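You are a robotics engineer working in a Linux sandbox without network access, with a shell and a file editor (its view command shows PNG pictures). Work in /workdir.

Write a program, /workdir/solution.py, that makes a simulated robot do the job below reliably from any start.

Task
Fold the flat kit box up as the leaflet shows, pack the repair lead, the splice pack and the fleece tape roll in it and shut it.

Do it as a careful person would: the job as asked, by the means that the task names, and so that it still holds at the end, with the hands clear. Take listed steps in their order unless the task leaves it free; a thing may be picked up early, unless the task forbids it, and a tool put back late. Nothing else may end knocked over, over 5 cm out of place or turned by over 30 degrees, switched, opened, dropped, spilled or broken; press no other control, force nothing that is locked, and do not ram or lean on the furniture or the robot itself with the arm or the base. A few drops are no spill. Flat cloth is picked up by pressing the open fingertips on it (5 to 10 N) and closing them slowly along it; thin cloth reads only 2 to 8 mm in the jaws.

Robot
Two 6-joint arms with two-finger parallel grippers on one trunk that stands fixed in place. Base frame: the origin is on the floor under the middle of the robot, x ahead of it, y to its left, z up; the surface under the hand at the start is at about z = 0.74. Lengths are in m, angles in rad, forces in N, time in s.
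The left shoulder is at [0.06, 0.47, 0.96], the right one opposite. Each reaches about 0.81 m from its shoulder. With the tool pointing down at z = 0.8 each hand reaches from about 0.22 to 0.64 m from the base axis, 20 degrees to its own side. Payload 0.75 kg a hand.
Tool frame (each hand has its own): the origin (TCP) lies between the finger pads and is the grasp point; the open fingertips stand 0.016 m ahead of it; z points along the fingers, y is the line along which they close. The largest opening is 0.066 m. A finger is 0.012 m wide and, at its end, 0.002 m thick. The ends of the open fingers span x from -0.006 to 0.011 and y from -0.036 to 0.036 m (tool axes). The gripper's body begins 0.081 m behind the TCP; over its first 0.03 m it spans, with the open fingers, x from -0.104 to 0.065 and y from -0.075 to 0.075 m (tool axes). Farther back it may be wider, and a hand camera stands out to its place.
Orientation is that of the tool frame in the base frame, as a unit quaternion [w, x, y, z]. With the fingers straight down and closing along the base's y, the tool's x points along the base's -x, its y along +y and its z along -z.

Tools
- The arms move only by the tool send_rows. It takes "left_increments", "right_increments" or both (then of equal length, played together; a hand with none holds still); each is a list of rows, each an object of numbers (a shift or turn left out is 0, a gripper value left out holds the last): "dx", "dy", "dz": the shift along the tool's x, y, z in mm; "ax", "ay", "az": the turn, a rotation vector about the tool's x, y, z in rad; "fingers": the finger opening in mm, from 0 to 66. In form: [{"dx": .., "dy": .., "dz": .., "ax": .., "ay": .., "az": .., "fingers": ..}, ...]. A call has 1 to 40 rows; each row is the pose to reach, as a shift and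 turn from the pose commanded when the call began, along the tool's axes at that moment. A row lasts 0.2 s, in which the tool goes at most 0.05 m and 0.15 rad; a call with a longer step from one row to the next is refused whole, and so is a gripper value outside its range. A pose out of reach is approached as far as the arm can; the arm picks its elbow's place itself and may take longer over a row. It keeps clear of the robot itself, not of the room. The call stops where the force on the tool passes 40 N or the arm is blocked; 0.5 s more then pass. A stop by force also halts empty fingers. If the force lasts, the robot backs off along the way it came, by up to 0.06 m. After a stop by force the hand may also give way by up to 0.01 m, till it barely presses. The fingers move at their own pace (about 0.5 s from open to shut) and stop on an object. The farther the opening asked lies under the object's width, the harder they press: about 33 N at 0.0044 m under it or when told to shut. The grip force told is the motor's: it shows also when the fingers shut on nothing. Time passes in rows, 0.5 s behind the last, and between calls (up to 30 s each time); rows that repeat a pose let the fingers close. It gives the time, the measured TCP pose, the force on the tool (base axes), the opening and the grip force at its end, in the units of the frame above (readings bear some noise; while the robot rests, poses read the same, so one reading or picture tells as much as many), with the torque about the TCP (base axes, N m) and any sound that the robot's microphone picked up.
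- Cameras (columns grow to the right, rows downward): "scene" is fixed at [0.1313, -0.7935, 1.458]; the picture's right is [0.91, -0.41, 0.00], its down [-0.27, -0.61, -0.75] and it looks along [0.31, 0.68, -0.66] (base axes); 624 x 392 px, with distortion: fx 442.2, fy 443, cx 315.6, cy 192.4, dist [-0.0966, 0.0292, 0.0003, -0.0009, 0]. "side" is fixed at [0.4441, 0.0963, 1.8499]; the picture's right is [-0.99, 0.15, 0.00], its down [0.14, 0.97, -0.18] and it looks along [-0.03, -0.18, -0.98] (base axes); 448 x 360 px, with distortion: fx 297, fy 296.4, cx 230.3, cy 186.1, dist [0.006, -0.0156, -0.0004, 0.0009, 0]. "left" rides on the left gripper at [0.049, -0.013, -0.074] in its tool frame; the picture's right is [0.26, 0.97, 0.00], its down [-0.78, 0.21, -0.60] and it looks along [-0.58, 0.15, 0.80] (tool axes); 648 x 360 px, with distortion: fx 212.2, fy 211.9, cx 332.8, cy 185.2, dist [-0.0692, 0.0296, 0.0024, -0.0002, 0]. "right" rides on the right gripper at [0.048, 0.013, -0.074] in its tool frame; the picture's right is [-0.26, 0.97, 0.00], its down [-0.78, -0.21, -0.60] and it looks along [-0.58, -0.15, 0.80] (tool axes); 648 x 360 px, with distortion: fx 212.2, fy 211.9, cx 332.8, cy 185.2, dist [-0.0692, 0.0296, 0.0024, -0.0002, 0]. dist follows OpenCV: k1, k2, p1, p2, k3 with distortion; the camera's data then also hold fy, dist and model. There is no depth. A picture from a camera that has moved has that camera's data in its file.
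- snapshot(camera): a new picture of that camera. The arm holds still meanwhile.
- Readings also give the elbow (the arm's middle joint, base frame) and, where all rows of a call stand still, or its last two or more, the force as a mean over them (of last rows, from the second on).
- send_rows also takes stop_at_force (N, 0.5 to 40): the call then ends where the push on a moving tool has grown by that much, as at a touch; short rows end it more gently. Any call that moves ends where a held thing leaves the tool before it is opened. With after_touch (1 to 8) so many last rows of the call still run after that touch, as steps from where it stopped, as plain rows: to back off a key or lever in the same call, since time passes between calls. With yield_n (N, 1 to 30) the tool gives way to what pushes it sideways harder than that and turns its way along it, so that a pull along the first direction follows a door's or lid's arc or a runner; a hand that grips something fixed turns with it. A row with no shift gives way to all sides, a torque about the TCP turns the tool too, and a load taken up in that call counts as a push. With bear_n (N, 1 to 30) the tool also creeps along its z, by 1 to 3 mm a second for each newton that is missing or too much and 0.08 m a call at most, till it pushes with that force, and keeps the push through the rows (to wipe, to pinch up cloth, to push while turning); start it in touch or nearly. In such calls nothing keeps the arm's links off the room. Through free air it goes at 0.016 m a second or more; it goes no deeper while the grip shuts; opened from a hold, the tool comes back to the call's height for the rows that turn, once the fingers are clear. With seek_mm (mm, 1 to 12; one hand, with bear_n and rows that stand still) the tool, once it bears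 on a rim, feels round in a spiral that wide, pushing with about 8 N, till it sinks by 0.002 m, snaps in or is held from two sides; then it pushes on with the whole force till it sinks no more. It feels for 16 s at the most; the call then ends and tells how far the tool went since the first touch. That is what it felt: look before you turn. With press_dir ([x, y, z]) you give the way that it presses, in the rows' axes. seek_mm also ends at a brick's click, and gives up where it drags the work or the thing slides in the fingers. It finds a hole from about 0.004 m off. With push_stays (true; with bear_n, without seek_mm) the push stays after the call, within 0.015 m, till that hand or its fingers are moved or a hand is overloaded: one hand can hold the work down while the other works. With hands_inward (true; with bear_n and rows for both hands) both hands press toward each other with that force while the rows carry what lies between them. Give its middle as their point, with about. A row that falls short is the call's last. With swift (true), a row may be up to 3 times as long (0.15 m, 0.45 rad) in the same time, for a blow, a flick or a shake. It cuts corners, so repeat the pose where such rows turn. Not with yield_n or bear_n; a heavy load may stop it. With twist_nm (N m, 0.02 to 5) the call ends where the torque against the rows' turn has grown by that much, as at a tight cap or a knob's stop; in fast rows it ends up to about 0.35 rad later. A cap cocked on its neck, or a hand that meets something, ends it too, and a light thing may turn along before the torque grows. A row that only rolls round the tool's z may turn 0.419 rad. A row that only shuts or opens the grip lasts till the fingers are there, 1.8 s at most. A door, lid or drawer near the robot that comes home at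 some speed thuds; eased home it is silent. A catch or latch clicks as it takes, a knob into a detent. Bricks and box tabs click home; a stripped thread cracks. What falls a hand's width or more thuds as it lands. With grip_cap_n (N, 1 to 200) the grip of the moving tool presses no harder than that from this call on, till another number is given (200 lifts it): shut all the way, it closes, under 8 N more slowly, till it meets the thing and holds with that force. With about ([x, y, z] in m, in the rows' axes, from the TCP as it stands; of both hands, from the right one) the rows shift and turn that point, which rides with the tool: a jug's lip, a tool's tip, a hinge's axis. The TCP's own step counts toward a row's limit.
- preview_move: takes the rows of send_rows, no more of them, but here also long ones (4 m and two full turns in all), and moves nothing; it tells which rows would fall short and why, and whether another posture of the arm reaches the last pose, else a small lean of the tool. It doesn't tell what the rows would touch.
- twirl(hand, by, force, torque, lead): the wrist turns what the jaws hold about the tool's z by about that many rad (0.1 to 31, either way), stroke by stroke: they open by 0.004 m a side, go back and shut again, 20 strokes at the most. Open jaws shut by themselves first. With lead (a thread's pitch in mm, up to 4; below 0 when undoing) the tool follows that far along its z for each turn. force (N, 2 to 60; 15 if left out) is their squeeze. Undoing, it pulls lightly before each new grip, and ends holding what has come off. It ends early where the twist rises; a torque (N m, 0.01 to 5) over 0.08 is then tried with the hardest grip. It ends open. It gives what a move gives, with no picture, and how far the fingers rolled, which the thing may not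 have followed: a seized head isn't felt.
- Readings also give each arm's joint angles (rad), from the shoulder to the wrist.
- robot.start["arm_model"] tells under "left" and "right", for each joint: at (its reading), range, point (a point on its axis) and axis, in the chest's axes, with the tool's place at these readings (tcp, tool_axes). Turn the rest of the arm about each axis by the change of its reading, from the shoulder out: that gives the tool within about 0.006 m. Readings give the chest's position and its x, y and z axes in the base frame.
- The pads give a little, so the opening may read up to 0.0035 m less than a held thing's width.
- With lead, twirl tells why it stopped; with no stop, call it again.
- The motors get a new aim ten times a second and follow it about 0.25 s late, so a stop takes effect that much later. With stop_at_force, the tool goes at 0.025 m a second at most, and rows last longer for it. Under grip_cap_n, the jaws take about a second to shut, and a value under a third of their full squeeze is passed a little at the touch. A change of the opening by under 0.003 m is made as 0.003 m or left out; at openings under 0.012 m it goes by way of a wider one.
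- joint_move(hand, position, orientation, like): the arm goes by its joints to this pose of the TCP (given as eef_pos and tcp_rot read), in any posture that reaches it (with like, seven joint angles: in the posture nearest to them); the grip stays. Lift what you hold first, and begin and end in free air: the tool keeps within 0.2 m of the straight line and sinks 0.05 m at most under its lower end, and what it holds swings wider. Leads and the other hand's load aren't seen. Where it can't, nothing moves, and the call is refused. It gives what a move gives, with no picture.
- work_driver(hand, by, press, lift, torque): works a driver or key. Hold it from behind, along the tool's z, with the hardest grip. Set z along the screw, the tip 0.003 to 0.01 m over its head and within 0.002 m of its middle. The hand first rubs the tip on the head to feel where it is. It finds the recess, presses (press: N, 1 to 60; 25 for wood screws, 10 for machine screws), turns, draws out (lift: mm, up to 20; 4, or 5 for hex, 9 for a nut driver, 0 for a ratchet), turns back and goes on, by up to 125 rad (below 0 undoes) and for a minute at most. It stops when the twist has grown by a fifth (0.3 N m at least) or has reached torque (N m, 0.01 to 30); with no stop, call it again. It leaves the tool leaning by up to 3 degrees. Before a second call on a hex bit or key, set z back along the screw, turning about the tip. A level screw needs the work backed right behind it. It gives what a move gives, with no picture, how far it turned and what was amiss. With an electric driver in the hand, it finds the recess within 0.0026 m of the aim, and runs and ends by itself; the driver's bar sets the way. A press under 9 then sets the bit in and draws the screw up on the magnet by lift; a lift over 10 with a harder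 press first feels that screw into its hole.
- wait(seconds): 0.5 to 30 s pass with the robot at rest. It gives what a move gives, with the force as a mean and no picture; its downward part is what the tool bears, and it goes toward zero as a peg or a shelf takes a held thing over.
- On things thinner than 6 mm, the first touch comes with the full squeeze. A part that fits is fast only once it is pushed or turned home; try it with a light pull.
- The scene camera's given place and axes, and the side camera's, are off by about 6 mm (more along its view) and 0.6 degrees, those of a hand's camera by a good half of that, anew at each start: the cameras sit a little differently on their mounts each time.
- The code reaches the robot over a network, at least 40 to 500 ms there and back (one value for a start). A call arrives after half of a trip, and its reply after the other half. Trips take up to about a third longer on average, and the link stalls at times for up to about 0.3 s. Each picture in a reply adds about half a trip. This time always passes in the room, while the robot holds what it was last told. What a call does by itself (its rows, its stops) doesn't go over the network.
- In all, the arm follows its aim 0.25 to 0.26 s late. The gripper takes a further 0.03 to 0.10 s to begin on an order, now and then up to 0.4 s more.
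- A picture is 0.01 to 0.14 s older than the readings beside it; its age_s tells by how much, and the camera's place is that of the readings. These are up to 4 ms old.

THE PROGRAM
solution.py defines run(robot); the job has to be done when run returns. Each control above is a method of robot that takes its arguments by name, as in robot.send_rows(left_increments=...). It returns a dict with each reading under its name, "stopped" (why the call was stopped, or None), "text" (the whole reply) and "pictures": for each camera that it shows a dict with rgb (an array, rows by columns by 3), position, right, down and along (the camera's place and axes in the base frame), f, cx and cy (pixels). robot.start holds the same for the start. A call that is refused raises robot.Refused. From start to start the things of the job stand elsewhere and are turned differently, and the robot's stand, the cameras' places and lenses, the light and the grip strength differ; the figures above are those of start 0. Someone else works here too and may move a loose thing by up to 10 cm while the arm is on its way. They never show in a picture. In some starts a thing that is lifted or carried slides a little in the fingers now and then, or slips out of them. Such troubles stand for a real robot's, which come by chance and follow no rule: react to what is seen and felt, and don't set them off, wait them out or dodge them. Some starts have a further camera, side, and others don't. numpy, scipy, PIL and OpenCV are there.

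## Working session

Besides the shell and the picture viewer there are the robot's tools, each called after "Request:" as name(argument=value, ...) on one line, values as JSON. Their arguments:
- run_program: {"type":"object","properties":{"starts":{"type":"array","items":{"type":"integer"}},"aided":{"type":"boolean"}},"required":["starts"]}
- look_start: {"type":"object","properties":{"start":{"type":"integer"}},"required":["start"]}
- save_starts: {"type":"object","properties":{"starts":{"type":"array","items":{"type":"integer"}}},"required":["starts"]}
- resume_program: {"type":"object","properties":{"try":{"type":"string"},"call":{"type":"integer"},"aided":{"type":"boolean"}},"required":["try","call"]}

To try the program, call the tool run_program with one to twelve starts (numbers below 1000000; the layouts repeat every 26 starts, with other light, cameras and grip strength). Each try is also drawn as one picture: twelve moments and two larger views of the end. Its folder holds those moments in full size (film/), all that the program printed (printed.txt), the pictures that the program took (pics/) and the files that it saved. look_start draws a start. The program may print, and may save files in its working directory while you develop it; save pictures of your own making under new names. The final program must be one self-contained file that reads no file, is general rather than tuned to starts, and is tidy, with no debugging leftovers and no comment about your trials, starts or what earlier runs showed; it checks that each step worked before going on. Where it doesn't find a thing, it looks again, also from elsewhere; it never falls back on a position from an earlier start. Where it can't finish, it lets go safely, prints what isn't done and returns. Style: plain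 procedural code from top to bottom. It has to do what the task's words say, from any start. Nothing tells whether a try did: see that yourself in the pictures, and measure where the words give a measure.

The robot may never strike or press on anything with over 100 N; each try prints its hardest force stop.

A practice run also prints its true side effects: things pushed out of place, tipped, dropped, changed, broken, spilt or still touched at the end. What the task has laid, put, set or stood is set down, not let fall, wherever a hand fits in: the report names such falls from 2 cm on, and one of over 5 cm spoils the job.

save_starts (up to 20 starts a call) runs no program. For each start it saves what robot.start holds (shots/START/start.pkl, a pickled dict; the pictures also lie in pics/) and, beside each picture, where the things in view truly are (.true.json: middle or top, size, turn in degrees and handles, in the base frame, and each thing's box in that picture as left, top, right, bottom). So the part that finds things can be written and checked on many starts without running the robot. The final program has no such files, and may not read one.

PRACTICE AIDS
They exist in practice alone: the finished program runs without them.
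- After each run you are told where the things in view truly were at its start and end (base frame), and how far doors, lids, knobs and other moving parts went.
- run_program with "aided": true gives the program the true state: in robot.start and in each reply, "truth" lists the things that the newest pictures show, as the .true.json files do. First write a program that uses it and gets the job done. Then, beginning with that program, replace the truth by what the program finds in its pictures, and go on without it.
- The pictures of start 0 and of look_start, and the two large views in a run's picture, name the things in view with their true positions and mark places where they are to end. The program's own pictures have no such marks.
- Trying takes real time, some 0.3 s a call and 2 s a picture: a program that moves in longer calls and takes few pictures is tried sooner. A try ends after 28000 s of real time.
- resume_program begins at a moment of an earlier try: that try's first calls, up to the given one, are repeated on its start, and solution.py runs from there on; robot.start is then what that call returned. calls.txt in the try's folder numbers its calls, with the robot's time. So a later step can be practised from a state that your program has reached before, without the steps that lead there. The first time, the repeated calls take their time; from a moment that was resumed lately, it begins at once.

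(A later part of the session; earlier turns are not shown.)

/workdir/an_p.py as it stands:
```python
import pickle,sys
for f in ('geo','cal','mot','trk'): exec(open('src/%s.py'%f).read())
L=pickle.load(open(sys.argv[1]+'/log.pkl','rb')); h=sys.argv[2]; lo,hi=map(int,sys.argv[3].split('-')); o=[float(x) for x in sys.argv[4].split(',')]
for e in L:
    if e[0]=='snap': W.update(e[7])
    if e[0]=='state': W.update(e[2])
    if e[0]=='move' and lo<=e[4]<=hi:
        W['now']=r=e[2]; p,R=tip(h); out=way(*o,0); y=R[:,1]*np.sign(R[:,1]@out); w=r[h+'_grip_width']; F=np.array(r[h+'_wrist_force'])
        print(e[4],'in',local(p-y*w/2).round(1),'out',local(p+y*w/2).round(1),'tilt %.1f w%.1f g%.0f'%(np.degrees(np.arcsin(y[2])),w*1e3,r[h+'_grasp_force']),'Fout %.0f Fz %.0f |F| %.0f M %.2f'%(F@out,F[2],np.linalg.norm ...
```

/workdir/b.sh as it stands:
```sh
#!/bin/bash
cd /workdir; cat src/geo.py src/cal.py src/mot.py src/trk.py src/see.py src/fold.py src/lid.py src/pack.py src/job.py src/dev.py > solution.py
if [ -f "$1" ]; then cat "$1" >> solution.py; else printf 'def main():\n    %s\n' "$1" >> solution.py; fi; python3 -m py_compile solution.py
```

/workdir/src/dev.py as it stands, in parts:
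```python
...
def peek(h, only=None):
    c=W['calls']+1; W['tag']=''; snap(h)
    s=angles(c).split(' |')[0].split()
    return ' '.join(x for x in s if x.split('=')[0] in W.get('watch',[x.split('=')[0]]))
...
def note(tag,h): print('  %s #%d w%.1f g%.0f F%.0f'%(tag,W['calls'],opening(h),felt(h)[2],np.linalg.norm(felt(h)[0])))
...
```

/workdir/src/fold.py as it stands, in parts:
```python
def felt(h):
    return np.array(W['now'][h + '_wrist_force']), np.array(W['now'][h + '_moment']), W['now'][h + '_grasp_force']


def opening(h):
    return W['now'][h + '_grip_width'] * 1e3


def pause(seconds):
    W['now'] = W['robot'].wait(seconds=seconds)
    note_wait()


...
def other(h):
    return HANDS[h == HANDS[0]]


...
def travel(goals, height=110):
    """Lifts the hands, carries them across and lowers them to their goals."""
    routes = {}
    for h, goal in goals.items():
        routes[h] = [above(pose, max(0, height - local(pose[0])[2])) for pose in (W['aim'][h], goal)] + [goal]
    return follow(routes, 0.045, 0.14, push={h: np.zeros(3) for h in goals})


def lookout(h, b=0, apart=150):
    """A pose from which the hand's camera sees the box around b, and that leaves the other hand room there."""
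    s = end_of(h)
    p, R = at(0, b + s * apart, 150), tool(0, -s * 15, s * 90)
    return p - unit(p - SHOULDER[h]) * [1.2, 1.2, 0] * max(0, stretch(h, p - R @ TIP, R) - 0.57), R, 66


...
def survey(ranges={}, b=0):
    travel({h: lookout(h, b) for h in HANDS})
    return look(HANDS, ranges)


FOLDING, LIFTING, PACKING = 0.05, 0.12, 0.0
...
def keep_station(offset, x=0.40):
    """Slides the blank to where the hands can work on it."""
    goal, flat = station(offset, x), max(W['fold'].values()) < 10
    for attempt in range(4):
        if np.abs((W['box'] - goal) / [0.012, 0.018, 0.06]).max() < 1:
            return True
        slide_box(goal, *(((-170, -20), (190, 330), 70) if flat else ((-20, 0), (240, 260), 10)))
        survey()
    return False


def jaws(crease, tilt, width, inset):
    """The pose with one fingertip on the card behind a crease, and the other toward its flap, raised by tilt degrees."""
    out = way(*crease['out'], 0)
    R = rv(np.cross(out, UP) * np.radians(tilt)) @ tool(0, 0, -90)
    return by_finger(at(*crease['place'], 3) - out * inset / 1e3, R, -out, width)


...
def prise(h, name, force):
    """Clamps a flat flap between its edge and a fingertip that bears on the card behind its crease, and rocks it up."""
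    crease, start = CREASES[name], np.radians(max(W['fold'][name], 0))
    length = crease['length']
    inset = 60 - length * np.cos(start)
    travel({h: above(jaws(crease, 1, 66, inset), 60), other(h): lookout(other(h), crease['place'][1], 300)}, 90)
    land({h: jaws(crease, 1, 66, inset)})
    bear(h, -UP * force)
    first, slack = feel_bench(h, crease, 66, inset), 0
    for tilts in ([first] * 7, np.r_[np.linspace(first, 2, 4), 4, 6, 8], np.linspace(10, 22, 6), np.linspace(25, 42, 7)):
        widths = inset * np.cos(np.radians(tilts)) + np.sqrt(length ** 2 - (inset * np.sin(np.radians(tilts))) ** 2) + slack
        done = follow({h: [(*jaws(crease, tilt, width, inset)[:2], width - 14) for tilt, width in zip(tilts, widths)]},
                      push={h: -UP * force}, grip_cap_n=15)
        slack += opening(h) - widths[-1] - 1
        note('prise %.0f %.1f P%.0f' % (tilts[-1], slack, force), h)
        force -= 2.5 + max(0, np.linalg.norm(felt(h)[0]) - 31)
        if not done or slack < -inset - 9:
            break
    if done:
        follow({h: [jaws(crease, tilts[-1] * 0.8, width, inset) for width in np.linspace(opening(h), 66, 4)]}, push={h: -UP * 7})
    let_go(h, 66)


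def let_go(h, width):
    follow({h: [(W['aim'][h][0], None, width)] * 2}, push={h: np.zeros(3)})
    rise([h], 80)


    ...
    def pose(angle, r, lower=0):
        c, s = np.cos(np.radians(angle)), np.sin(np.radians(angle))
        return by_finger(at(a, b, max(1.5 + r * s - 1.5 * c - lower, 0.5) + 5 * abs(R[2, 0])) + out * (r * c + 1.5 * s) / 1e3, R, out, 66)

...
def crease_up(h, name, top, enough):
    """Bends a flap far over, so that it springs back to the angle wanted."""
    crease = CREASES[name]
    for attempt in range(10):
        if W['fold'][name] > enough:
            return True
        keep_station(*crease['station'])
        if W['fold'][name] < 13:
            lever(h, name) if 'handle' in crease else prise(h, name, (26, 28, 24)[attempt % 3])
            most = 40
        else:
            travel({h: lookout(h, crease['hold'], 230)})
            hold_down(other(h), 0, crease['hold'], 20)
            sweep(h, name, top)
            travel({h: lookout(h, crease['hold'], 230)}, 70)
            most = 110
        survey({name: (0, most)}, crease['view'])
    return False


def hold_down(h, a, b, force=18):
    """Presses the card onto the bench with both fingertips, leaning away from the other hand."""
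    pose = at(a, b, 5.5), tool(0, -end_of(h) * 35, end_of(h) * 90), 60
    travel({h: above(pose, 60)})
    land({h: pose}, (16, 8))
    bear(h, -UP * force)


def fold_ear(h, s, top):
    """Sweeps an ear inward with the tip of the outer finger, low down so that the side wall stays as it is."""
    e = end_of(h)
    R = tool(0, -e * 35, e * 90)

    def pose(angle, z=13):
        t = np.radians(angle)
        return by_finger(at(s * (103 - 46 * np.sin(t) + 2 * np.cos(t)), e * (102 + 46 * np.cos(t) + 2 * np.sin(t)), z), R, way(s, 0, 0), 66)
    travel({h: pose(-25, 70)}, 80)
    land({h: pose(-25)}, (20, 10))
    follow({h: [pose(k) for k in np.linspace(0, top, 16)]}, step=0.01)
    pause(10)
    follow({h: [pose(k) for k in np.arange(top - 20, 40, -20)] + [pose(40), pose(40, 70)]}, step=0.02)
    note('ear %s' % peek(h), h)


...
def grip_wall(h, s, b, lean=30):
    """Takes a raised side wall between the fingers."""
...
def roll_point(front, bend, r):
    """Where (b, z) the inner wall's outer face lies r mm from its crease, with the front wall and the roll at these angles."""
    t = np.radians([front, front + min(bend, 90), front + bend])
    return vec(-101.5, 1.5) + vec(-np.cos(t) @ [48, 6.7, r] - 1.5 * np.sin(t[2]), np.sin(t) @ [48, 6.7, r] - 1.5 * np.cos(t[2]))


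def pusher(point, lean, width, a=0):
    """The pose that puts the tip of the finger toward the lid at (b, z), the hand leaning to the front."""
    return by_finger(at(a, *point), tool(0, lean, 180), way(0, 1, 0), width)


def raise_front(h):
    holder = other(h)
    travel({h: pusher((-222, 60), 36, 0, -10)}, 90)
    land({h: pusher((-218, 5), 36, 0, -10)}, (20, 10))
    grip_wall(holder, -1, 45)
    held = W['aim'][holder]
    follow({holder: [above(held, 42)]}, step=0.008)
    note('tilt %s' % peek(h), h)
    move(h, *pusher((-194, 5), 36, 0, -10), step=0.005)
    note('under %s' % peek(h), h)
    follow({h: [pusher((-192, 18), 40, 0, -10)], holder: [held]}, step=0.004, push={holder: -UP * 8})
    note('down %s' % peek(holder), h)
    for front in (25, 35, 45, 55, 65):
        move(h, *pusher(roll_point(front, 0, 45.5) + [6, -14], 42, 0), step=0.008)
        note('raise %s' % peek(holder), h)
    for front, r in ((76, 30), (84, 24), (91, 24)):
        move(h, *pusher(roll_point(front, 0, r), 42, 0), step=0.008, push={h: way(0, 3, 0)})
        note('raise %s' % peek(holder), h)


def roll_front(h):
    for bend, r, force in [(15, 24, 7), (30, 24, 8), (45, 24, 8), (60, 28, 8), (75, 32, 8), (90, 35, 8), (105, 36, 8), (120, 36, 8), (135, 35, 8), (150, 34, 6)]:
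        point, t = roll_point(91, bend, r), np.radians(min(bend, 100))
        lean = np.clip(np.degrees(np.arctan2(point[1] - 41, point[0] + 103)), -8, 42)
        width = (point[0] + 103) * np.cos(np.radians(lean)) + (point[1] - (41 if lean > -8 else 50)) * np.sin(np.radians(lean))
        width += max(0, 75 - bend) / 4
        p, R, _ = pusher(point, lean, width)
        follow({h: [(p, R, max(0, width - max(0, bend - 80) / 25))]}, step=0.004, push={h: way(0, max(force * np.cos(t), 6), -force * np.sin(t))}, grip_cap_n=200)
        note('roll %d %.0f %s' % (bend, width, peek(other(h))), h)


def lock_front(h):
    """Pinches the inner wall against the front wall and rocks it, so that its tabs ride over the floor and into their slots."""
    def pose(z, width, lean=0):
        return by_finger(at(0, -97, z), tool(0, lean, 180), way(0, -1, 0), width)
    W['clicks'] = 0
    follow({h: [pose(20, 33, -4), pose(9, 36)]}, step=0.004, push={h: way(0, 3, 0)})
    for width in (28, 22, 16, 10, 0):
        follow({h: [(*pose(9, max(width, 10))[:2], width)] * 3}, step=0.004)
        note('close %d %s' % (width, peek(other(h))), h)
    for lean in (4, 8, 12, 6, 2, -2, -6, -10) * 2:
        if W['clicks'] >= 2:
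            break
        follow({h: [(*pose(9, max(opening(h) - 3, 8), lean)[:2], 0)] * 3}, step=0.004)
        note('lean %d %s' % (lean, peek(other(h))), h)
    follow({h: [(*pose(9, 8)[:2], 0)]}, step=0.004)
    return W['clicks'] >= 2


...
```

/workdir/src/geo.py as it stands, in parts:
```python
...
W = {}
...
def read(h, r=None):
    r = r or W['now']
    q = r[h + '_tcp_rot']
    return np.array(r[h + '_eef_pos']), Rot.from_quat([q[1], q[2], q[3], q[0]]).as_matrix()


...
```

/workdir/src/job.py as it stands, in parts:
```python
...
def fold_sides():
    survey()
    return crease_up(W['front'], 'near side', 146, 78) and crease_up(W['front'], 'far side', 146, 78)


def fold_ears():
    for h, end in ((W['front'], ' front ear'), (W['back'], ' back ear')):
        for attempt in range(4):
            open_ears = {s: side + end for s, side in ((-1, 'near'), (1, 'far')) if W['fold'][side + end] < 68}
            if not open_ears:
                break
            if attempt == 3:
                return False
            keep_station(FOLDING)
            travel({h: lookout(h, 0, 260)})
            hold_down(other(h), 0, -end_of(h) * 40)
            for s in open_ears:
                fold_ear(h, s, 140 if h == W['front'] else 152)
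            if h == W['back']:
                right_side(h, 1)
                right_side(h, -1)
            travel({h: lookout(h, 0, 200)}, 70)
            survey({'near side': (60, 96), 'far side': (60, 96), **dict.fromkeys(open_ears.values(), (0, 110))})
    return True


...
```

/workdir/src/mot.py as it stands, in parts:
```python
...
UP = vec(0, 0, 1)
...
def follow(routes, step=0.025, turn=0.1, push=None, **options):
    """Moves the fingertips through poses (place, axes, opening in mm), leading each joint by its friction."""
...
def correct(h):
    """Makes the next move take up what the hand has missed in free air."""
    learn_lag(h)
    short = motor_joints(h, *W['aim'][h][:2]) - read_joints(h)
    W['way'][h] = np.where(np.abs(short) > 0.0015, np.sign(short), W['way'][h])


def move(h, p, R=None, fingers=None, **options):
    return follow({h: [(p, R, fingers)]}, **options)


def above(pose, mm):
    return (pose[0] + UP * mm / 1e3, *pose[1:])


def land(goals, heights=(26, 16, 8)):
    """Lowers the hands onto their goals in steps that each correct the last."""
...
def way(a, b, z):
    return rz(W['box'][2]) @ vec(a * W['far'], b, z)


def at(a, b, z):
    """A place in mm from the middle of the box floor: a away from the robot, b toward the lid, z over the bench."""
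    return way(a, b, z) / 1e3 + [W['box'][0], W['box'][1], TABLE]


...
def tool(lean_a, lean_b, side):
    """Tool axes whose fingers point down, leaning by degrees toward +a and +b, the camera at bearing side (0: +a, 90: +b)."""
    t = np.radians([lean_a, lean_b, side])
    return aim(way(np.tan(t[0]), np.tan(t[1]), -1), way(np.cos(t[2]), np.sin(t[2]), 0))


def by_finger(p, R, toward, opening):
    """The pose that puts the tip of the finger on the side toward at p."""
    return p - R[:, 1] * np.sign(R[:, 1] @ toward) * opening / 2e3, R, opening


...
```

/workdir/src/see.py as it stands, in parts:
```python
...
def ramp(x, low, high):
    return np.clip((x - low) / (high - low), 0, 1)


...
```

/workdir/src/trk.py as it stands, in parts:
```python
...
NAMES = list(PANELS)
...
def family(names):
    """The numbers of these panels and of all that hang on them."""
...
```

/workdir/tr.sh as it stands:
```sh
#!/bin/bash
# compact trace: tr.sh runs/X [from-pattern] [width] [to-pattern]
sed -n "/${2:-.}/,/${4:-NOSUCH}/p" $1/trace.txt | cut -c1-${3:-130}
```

View /workdir/v/b.jpg

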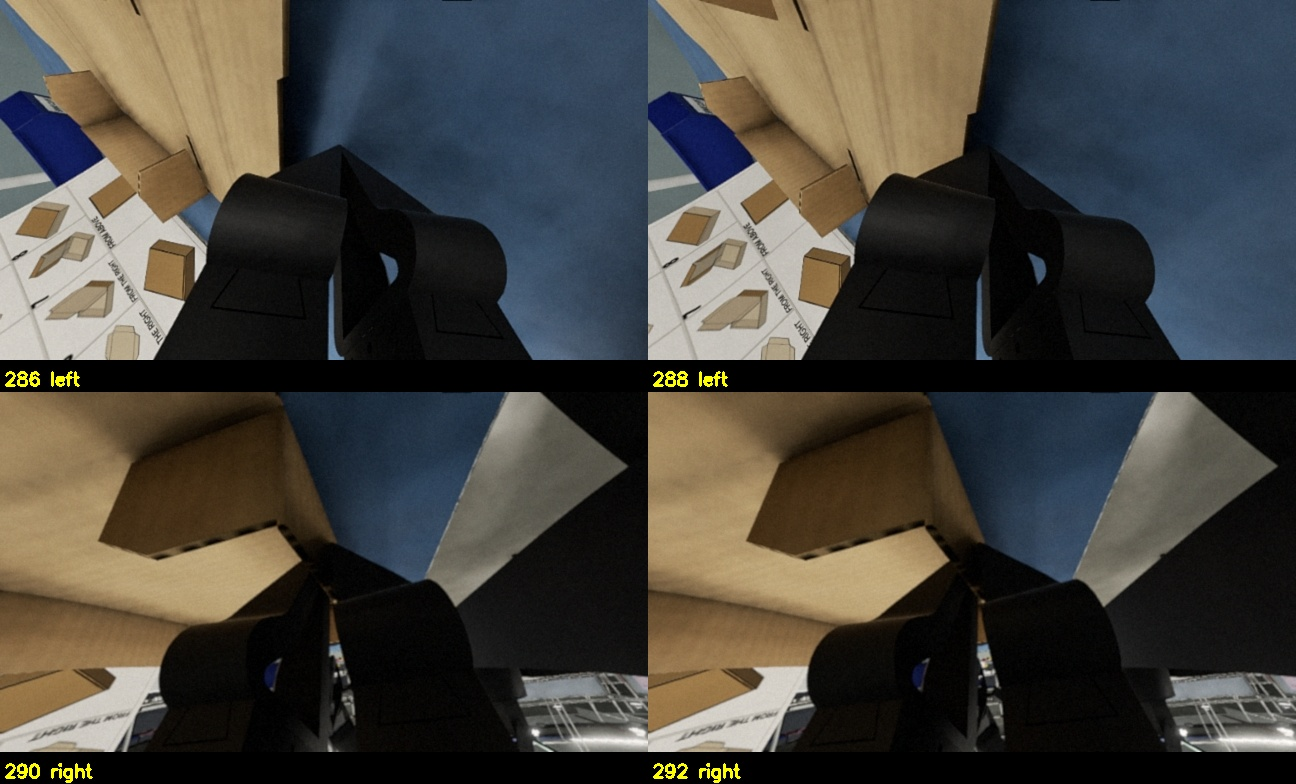

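```bash
cd /workdir && python3 an_p.py runs/060_start3 left 89-101 " -1,0" | cut -c1-110; echo; python3 an_p.py runs/060_start3 left 110-121 " -1,0"| cut -c1-110; echo;  python3 an_p.py runs/060_start3 left 142-151 " -1,0"| cut -c1-110; for s in 5 10 13; do grep -E "prise|bench" runs/060_start$s/trace.txt | cut -c1-100; echo; done
```

```text
89 in [-91.6 -51.1  60.4] out [-157.6  -51.6   61.4] tilt 0.8 w66.0 g0 Fout 3 Fz 4 |F| 6 M 0.23
90 in [-90.7 -48.9  28.4] out [-156.7  -49.    29.2] tilt 0.7 w66.0 g0 Fout -1 Fz 5 |F| 5 M 0.15
91 in [-88.2 -51.1  19.7] out [-154.1  -50.8   20.7] tilt 0.8 w66.0 g0 Fout -1 Fz 5 |F| 6 M 0.16
92 in [-89.1 -49.8  11.8] out [-155.1  -49.6   12.8] tilt 0.9 w66.0 g0 Fout 2 Fz 5 |F| 6 M 0.24
93 in [-89.7 -51.    4.4] out [-155.5  -51.3    5.3] tilt 0.8 w65.8 g0 Fout 6 Fz 8 |F| 12 M 0.15
94 in [-89.4 -51.2   4. ] out [-155.   -51.7    4.8] tilt 0.6 w65.6 g0 Fout -7 Fz 33 |F| 35 M -1.02
95 in [-90.5 -51.1   3.8] out [-156.5  -52.2    3. ] tilt -0.7 w66.0 g0 Fout -9 Fz 12 |F| 18 M -0.38
96 in [-90.1 -50.7   4.1] out [-156.   -52.     2.8] tilt -1.1 w66.0 g0 Fout -9 Fz 12 |F| 18 M -0.32
97 in [-89.8 -51.1   4. ] out [-155.7  -52.4    1.8] tilt -1.9 w66.0 g0 Fout -6 Fz 13 |F| 18 M -0.37
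98 in [-90.3 -51.8   3.5] out [-156.2  -53.1    1.4] tilt -1.8 w66.0 g0 Fout -7 Fz 14 |F| 18 M -0.40
99 in [-89.7 -51.2   3.8] out [-155.7  -52.7    1.3] tilt -2.1 w66.0 g0 Fout -7 Fz 15 |F| 19 M -0.25
100 in [-90.5 -51.9   4.3] out [-156.2  -52.6    1.4] tilt -2.5 w65.8 g0 Fout -9 Fz 17 |F| 21 M 0.80
101 in [-94.6 -51.9   3.9] out [-154.3  -52.6    1.6] tilt -2.2 w59.8 g0 Fout -2 Fz 1 |F| 2 M -0.13

110 in [-89.3 -51.3  10.6] out [-155.1  -51.7   11.4] tilt 0.6 w65.8 g0 Fout -1 Fz 6 |F| 6 M 0.27
111 in [-89.5 -52.2   4.1] out [-155.1  -52.3    5.2] tilt 0.9 w65.6 g0 Fout 9 Fz 10 |F| 17 M 0.04
112 in [-89.1 -52.7   3.2] out [-154.1  -52.7    3.9] tilt 0.6 w65.0 g0 Fout -1 Fz 33 |F| 33 M -1.34
113 in [-89.6 -52.1   3.6] out [-155.2  -52.9    2.8] tilt -0.7 w65.6 g0 Fout -6 Fz 10 |F| 15 M -0.28
114 in [-89.3 -52.3   4.1] out [-155.1  -53.4    2.8] tilt -1.1 w65.8 g0 Fout -6 Fz 8 |F| 13 M -0.09
115 in [-89.5 -53.1   3.3] out [-155.1  -53.9    1.2] tilt -1.8 w65.6 g0 Fout -6 Fz 11 |F| 16 M -0.31
116 in [-90.  -52.6   3.3] out [-155.6  -53.5    0.9] tilt -2.1 w65.6 g0 Fout -7 Fz 10 |F| 15 M -0.29
117 in [-89.5 -53.1   3.4] out [-155.2  -53.7    0.8] tilt -2.2 w65.8 g0 Fout -3 Fz 10 |F| 11 M 0.21
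118 in [-92.3 -52.6   4. ] out [-150.6  -53.3    1.6] tilt -2.3 w58.4 g12 Fout 11 Fz 35 |F| 38 M -1.08
119 in [-92.6 -52.9   3.5] out [-149.6  -53.6   11.6] tilt 8.1 w57.6 g14 Fout 14 Fz 27 |F| 33 M -1.16
120 in [-96.1 -51.    4.2] out [-134.9  -51.4   20.2] tilt 22.3 w42.0 g0 Fout 9 Fz 21 |F| 24 M -0.48
121 in [-97.5 -51.2   5.1] out [-114.8  -51.2   21.1] tilt 42.7 w23.6 g0 Fout 15 Fz 16 |F| 25 M -0.25

142 in [-89.3 -50.5  11.8] out [-155.3  -50.5   12.8] tilt 0.9 w66.0 g0 Fout -1 Fz 4 |F| 5 M 0.14
143 in [-89.2 -48.6   5. ] out [-155.2  -48.5    6.1] tilt 1.0 w66.0 g0 Fout 6 Fz 5 |F| 12 M 0.15
144 in [-89.5 -48.9   3.4] out [-155.1  -49.     4. ] tilt 0.5 w65.6 g0 Fout 1 Fz 32 |F| 32 M -0.73
145 in [-89.2 -49.    3.5] out [-155.1  -50.     2. ] tilt -1.3 w66.0 g0 Fout -7 Fz 13 |F| 19 M -0.40
146 in [-89.3 -48.5   3.9] out [-155.2  -49.8    2.1] tilt -1.6 w66.0 g0 Fout -6 Fz 13 |F| 18 M -0.40
147 in [-89.1 -48.9   3.8] out [-155.   -50.2    1.2] tilt -2.3 w66.0 g0 Fout -7 Fz 12 |F| 19 M 0.04
148 in [-90.9 -50.5   3.5] out [-149.3  -51.9    1.4] tilt -2.1 w58.4 g13 Fout 8 Fz 20 |F| 23 M -0.84
149 in [-92.5 -50.    3.9] out [-148.2  -51.    11.7] tilt 8.0 w56.2 g14 Fout 11 Fz 23 |F| 27 M -0.92
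150 in [-97.6 -49.9   4.6] out [-139.   -50.4   21.5] tilt 22.2 w44.8 g6 Fout 15 Fz 23 |F| 31 M -0.78
151 in [-91.8 -47.5   5.9] out [-124.   -47.7   35.3] tilt 42.3 w43.6 g16 Fout 19 Fz 26 |F| 35 M -0.58
  bench -1.8 #58 w66.0 g0 F20
  prise -2 -2.0 P26 #59 w59.0 g14 F33
  prise 8 -2.4 P22 #60 w58.5 g12 F33
  prise 22 -17.1 P17 #61 w42.9 g0 F21
  prise 42 -33.0 P15 #62 w24.4 g0 F30
  bench -2.2 #79 w65.5 g0 F21
  prise -2 -2.9 P28 #80 w58.5 g15 F28
  prise 8 -3.6 P26 #81 w57.7 g14 F32
  prise 22 -7.0 P22 #82 w53.3 g12 F35
  prise 42 -1.8 P15 #83 w55.9 g0 F8
  bench -2.2 #99 w65.3 g0 F19
  prise -2 -8.4 P24 #100 w53.8 g15 F23
  prise 8 -9.2 P22 #101 w52.8 g14 F32
  prise 22 -17.6 P18 #102 w43.4 g15 F30
  prise 42 -15.7 P15 #103 w42.4 g14 F34

  bench -4.8 #85 w66.0 g0 F18
  prise -5 -2.4 P26 #86 w58.5 g13 F32
  prise 8 -4.4 P23 #87 w56.5 g15 F32
  prise 22 -16.0 P19 #88 w44.0 g7 F27
  prise 42 -32.1 P16 #89 w25.3 g0 F26
  bench -4.8 #125 w66.0 g0 F20
  prise -5 -3.0 P28 #126 w58.3 g12 F27
  prise 8 -7.1 P26 #127 w54.1 g14 F30
  prise 22 -16.1 P23 #128 w44.2 g9 F32
  prise 42 -14.0 P20 #129 w43.6 g15 F40

  bench -4.8 #96 w66.0 g0 F13
  prise -5 -1.5 P26 #97 w59.4 g13 F25
  prise 8 -2.3 P24 #98 w58.6 g15 F29
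  prise 22 -10.4 P21 #99 w49.6 g6 F31
  prise 42 -13.4 P18 #100 w44.0 g15 F30
```

```bash
cd /workdir && cat an_b.py; python3 an_b.py runs/060_start13 4 95 | awk 'NR%2==0' | cut -c1-100 | head -30; ./tr.sh runs/060_start13 'raise' 130 '== True' | cut -c1-130 | sed 's/Fbe=[0-9]* //;s/Nbe=[0-9]* //' | head -42
```

```text
# box's true drift in the believed box frame, with the holder's tip; usage: run step
import pickle,sys,re
for f in ('geo','cal','mot','trk'): exec(open('src/%s.py'%f).read())
run=sys.argv[1]; tr=open(run+'/trace.txt').read(); lo=int(re.search(r'== %s .* #(\d+)'%sys.argv[2],tr)[1]); n=int(sys.argv[3])
L=pickle.load(open(run+'/log.pkl','rb')); ref=None; out=[]
for e in L:
    if e[0]=='snap' and lo-3<=e[5]<=lo+n:
        W.update(e[7]); W['now']=e[3]; T=[t for t in e[4] if t['name']=='flat kit box']
        if not T: continue
        c=np.array(T[0]['centre']); yaw=T[0]['yaw']
        if ref is None: ref=(c,yaw)
        d=local(c)-local(ref[0]); out.append('%d:%.0f,%.0f,%d(%.0f)'%(e[5],d[0],d[1],(yaw-ref[1]+180)%360-180,local(tip(W['back'])[0])[1]))
print(' '.join(out))
  raise Ffe=83 Fs=85 Nfe=81 Ns=90 fw=13 in=8 top=9 #290 w0.0 g21 F10
  raise Ffe=83 Fs=85 Nfe=82 Ns=90 fw=21 in=9 top=11 #292 w0.0 g21 F11
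  raise Ffe=83 Fs=85 Nfe=86 Ns=90 fw=31 in=10 top=11 #294 w0.0 g21 F10
  raise Ffe=83 Fs=85 Nfe=87 Ns=91 fw=40 in=10 top=11 #296 w0.0 g21 F9
  raise Ffe=83 Fs=85 Nfe=89 Ns=92 fw=52 in=8 top=9 #298 w0.0 g22 F9
  raise Ffe=86 Fs=84 Nfe=89 Ns=92 fw=66 in=7 top=8 #300 w0.0 g22 F5
  raise Ffe=87 Fs=84 Nfe=89 Ns=92 fw=74 in=6 top=7 #302 w0.0 g22 F14
  raise Ffe=88 Fs=83 Nfe=89 Ns=92 fw=82 in=5 top=6 #304 w0.0 g22 F13
  roll 15 48 Ffe=90 Fs=83 Nfe=90 Ns=92 fw=90 in=6 top=7 #306 w47.8 g0 F6
  roll 30 48 Ffe=91 Fs=83 Nfe=90 Ns=92 fw=91 in=9 top=13 #308 w47.6 g0 F17
  roll 45 46 Ffe=96 Fs=83 Nfe=102 Ns=92 fw=91 in=11 top=23 #310 w44.2 g0 F16
  roll 60 45 Ffe=97 Fs=83 Nfe=104 Ns=91 fw=91 in=11 top=44 #312 w44.0 g0 F17
  roll 75 44 Ffe=99 Fs=84 Nfe=107 Ns=91 fw=91 in=11 top=61 #314 w44.2 g0 F16
  roll 90 45 Ffe=99 Fs=84 Nfe=105 Ns=91 fw=91 in=28 top=62 #316 w44.0 g0 F20
  roll 105 44 Ffe=97 Fs=86 Nfe=96 Ns=91 fw=91 in=45 top=62 #318 w44.2 g0 F17
  roll 120 43 Ffe=94 Fs=88 Nfe=90 Ns=91 fw=90 in=42 top=77 #320 w41.6 g1 F14
  roll 135 38 Ffe=93 Fs=90 Nfe=90 Ns=91 fw=90 in=42 top=93 #322 w35.6 g0 F11
  roll 150 31 Ffe=91 Fs=90 Nfe=90 Ns=91 fw=90 in=49 top=97 #324 w28.2 g1 F19
  close 28 Ffe=90 Fs=90 Nfe=90 Ns=91 fw=90 in=49 top=97 #327 w28.4 g6 F15
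  close 22 Ffe=90 Fs=90 Nfe=90 Ns=91 fw=90 in=59 top=98 #330 w21.6 g10 F12
  close 16 Ffe=90 Fs=90 Nfe=90 Ns=91 fw=89 in=62 top=96 #332 w20.0 g28 F15
  close 10 Ffe=90 Fs=90 Nfe=90 Ns=91 fw=89 in=63 top=96 #334 w19.6 g27 F15
  close 0 Ffe=90 Fs=90 Nfe=90 Ns=91 fw=89 in=64 top=95 #336 w19.6 g27 F14
  lean 4 Ffe=90 Fs=90 Nfe=90 Ns=91 fw=89 in=71 top=91 #338 w18.0 g33 F11
  lean 8 Ffe=90 Fs=89 Nfe=90 Ns=91 fw=89 in=91 top=78 #340 w14.4 g32 F2
  lean 12 Ffe=90 Fs=89 Nfe=90 Ns=91 fw=89 in=103 top=71 #342 w12.6 g27 F14
  lean 6 Ffe=90 Fs=89 Nfe=90 Ns=91 fw=89 in=104 top=71 #344 w11.6 g23 F22
  lean 2 Ffe=90 Fs=89 Nfe=90 Ns=91 fw=89 in=104 top=71 #346 w11.2 g22 F21
  lean -2 Ffe=91 Fs=88 Nfe=90 Ns=91 fw=90 in=106 top=69 #348 w11.2 g23 F22
  lean -6 Ffe=91 Fs=88 Nfe=90 Ns=91 fw=90 in=109 top=69 #350 w11.6 g24 F23
  lean -10 Ffe=90 Fs=88 Nfe=90 Ns=91 fw=90 in=105 top=75 #352 w10.0 g33 F23
  lean 4 Ffe=90 Fs=88 Nfe=90 Ns=91 fw=90 in=111 top=69 #354 w8.8 g32 F14
  lean 8 Ffe=90 Fs=88 Nfe=90 Ns=91 fw=90 in=112 top=68 #356 w10.0 g32 F16
  lean 12 Ffe=90 Fs=88 Nfe=90 Ns=91 fw=90 in=112 top=65 #358 w11.8 g33 F16
  lean 6 Ffe=90 Fs=89 Nfe=90 Ns=91 fw=90 in=105 top=76 #360 w9.0 g33 F25
  call 361 heard: click, click
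  lean 2 Ffe=90 Fs=89 Nfe=90 Ns=91 fw=90 in=100 top=80 #362 w8.4 g33 F24
  resync [  0. -15.   0.   0.   0.  18.] #366 w29.8 g0 F8
fit #369 q0.69 392 32 178.6 d6 -3 -0.4
== True Ffe=90 Flw=1 Fs=89 Nfe=90 fw=90 in=99 top=80 |386 35 742 179 t0
== 6 raise the back wall and the lid #534 t835
fit #545 q0.70 403 56 179.1 d5 -3 -0.9
```

```bash
cd /workdir && python3 - <<'P'
s=open('src/fold.py').read()
s=s.replace('''        done = follow({h: [(*jaws(crease, tilt, width, inset)[:2], width - 14) for tilt, width in zip(tilts, widths)]},''','''        done = follow({h: [(*jaws(crease, tilt, width, inset)[:2], width - 18) for tilt, width in zip(tilts, widths)]},''')
s=s.replace("force -= 2.5 + max(0, np.linalg.norm(felt(h)[0]) - 31)","force -= max(0, np.linalg.norm(felt(h)[0]) - 34) + 6 * (tilts[-1] > 20)")
s=s.replace("prise(h, name, (26, 28, 24)[attempt % 3])","prise(h, name, (25, 27, 23)[attempt % 3])")
s=s.replace('''            most = 40
''','''            ranges = {name: (0, 40)}
''').replace('''            most = 110
        survey({name: (0, most)}, crease['view'])
''','''            ranges = {name: (0, 104), **{NAMES[k]: (-22, 0) for k in family([name])[1:]}}
            W['fold'].update({ear: -13 for ear in ranges if ear != name})
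        survey(ranges, crease['view'])
''')
s=s.replace("hold_down(other(h), 0, crease['hold'], 20)","hold_down(other(h), -15 * crease['out'][0], crease['hold'], 20)")
s=s.replace("pose(-25, 70)","pose(-42, 70)").replace("land({h: pose(-25)}, (20, 10))","land({h: pose(-42)}, (45, 20, 10))").replace("for k in np.linspace(0, top, 16)]","for k in np.linspace(-25, top, 18)]")
a=s.index("def raise_front(h):"); b=s.index("def roll_front(h):")
s=s[:a]+'''def lifter(point, a=0):
    """The pose that puts the tip of the lower finger at (b, z), so that its inner face is a ramp."""
    return by_finger(at(a, *point), tool(0, 45, 180), way(0, -1, 0), 66)


def raise_front(h):
    """Slips a finger under the inner wall's end while the other hand tilts the box, and bends the front wall up."""
    holder = other(h)
    travel({h: above(lifter((-224, 4), -10), 55), holder: lookout(holder, 0, 200)}, 90)
    land({h: lifter((-224, 4), -10)}, (20, 10))
    if grip_wall(holder, -1, 45):
        held = W['aim'][holder]
        follow({holder: [above(held, 42)]}, step=0.008)
        note('tilt %s' % peek(h), h)
        move(h, *lifter((-183, 4), -10), step=0.005)
        note('under %s' % peek(h), h)
        follow({h: [lifter((-183, 22), -10)], holder: [held]}, step=0.004, push={holder: -UP * 8})
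        note('down %s' % peek(holder), h)
        follow({h: [lifter(roll_point(front, 0, 27)) for front in range(20, 86, 8)]}, step=0.008)
        note('raise %s' % peek(holder), h)
        pause(4)
        follow({h: [lifter(roll_point(front, 0, 27)) for front in (70, 55, 40, 25)] + [lifter((-225, 40))]})
    let_go(holder, 30)


def stand_front(h):
    """Pushes the half-raised front wall upright against the ears."""
    start = int(W['fold']['front']) - 12
    travel({h: pusher((-225, roll_point(start, 0, 45.5)[1] - 14), 42, 0)}, 130)
    correct(h)
    follow({h: [pusher(roll_point(front, 0, 45.5) + [6, -14], 42, 0) for front in np.linspace(start, 65, 5)]}, step=0.008)
    note('stand %s' % peek(other(h)), h)
    follow({h: [pusher(roll_point(front, 0, r), 42, 0) for front, r in ((76, 30), (84, 24), (91, 24))]}, step=0.008, push={h: way(0, 3, 0)})
    note('stand %s' % peek(other(h)), h)


'''+s[b:]
a=s.index("    for lean in (4, 8, 12, 6, 2, -2, -6, -10) * 2:"); b=s.index("    follow({h: [(*pose(9, 8)[:2], 0)]}, step=0.004)")
s=s[:a]+'''    for lean in (3, 6, 9, 12, 0, -4, -8) * 6:
        if W['clicks'] < 2 and (lean <= 3 or opening(h) > 9.3):
            follow({h: [(*pose(9, max(opening(h) - 3, 8), lean)[:2], 0)] * 3}, step=0.004)
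            note('lean %d %s' % (lean, peek(other(h))), h)
'''+s[b:]
open('src/fold.py','w').write(s)
j=open('src/job.py').read()
j=j.replace("'far side', 146, 78)","'far side', 151, 78)")
j=j.replace("dict.fromkeys(open_ears.values(), (0, 110))","dict.fromkeys(open_ears.values(), (-24, 104))")
j=j.replace('''    keep_station(FOLDING)
    travel({other(h): lookout(other(h), 0, 200)})
    raise_front(h)
    roll_front(h)
''','''    for attempt in range(4):
        keep_station(FOLDING)
        if W['fold']['front'] > 25:
            break
        raise_front(h)
        survey({'front': (0, 70)})
    travel({h: lookout(h, 0, 260)}, 130)
    if W['fold']['front'] <= 25 or not grip_wall(other(h), -1, 45):
        return False
    stand_front(h)
    roll_front(h)
''')
open('src/job.py','w').write(j)
P
./b.sh 'steps(0,4)'
```

```text
(no output)
```

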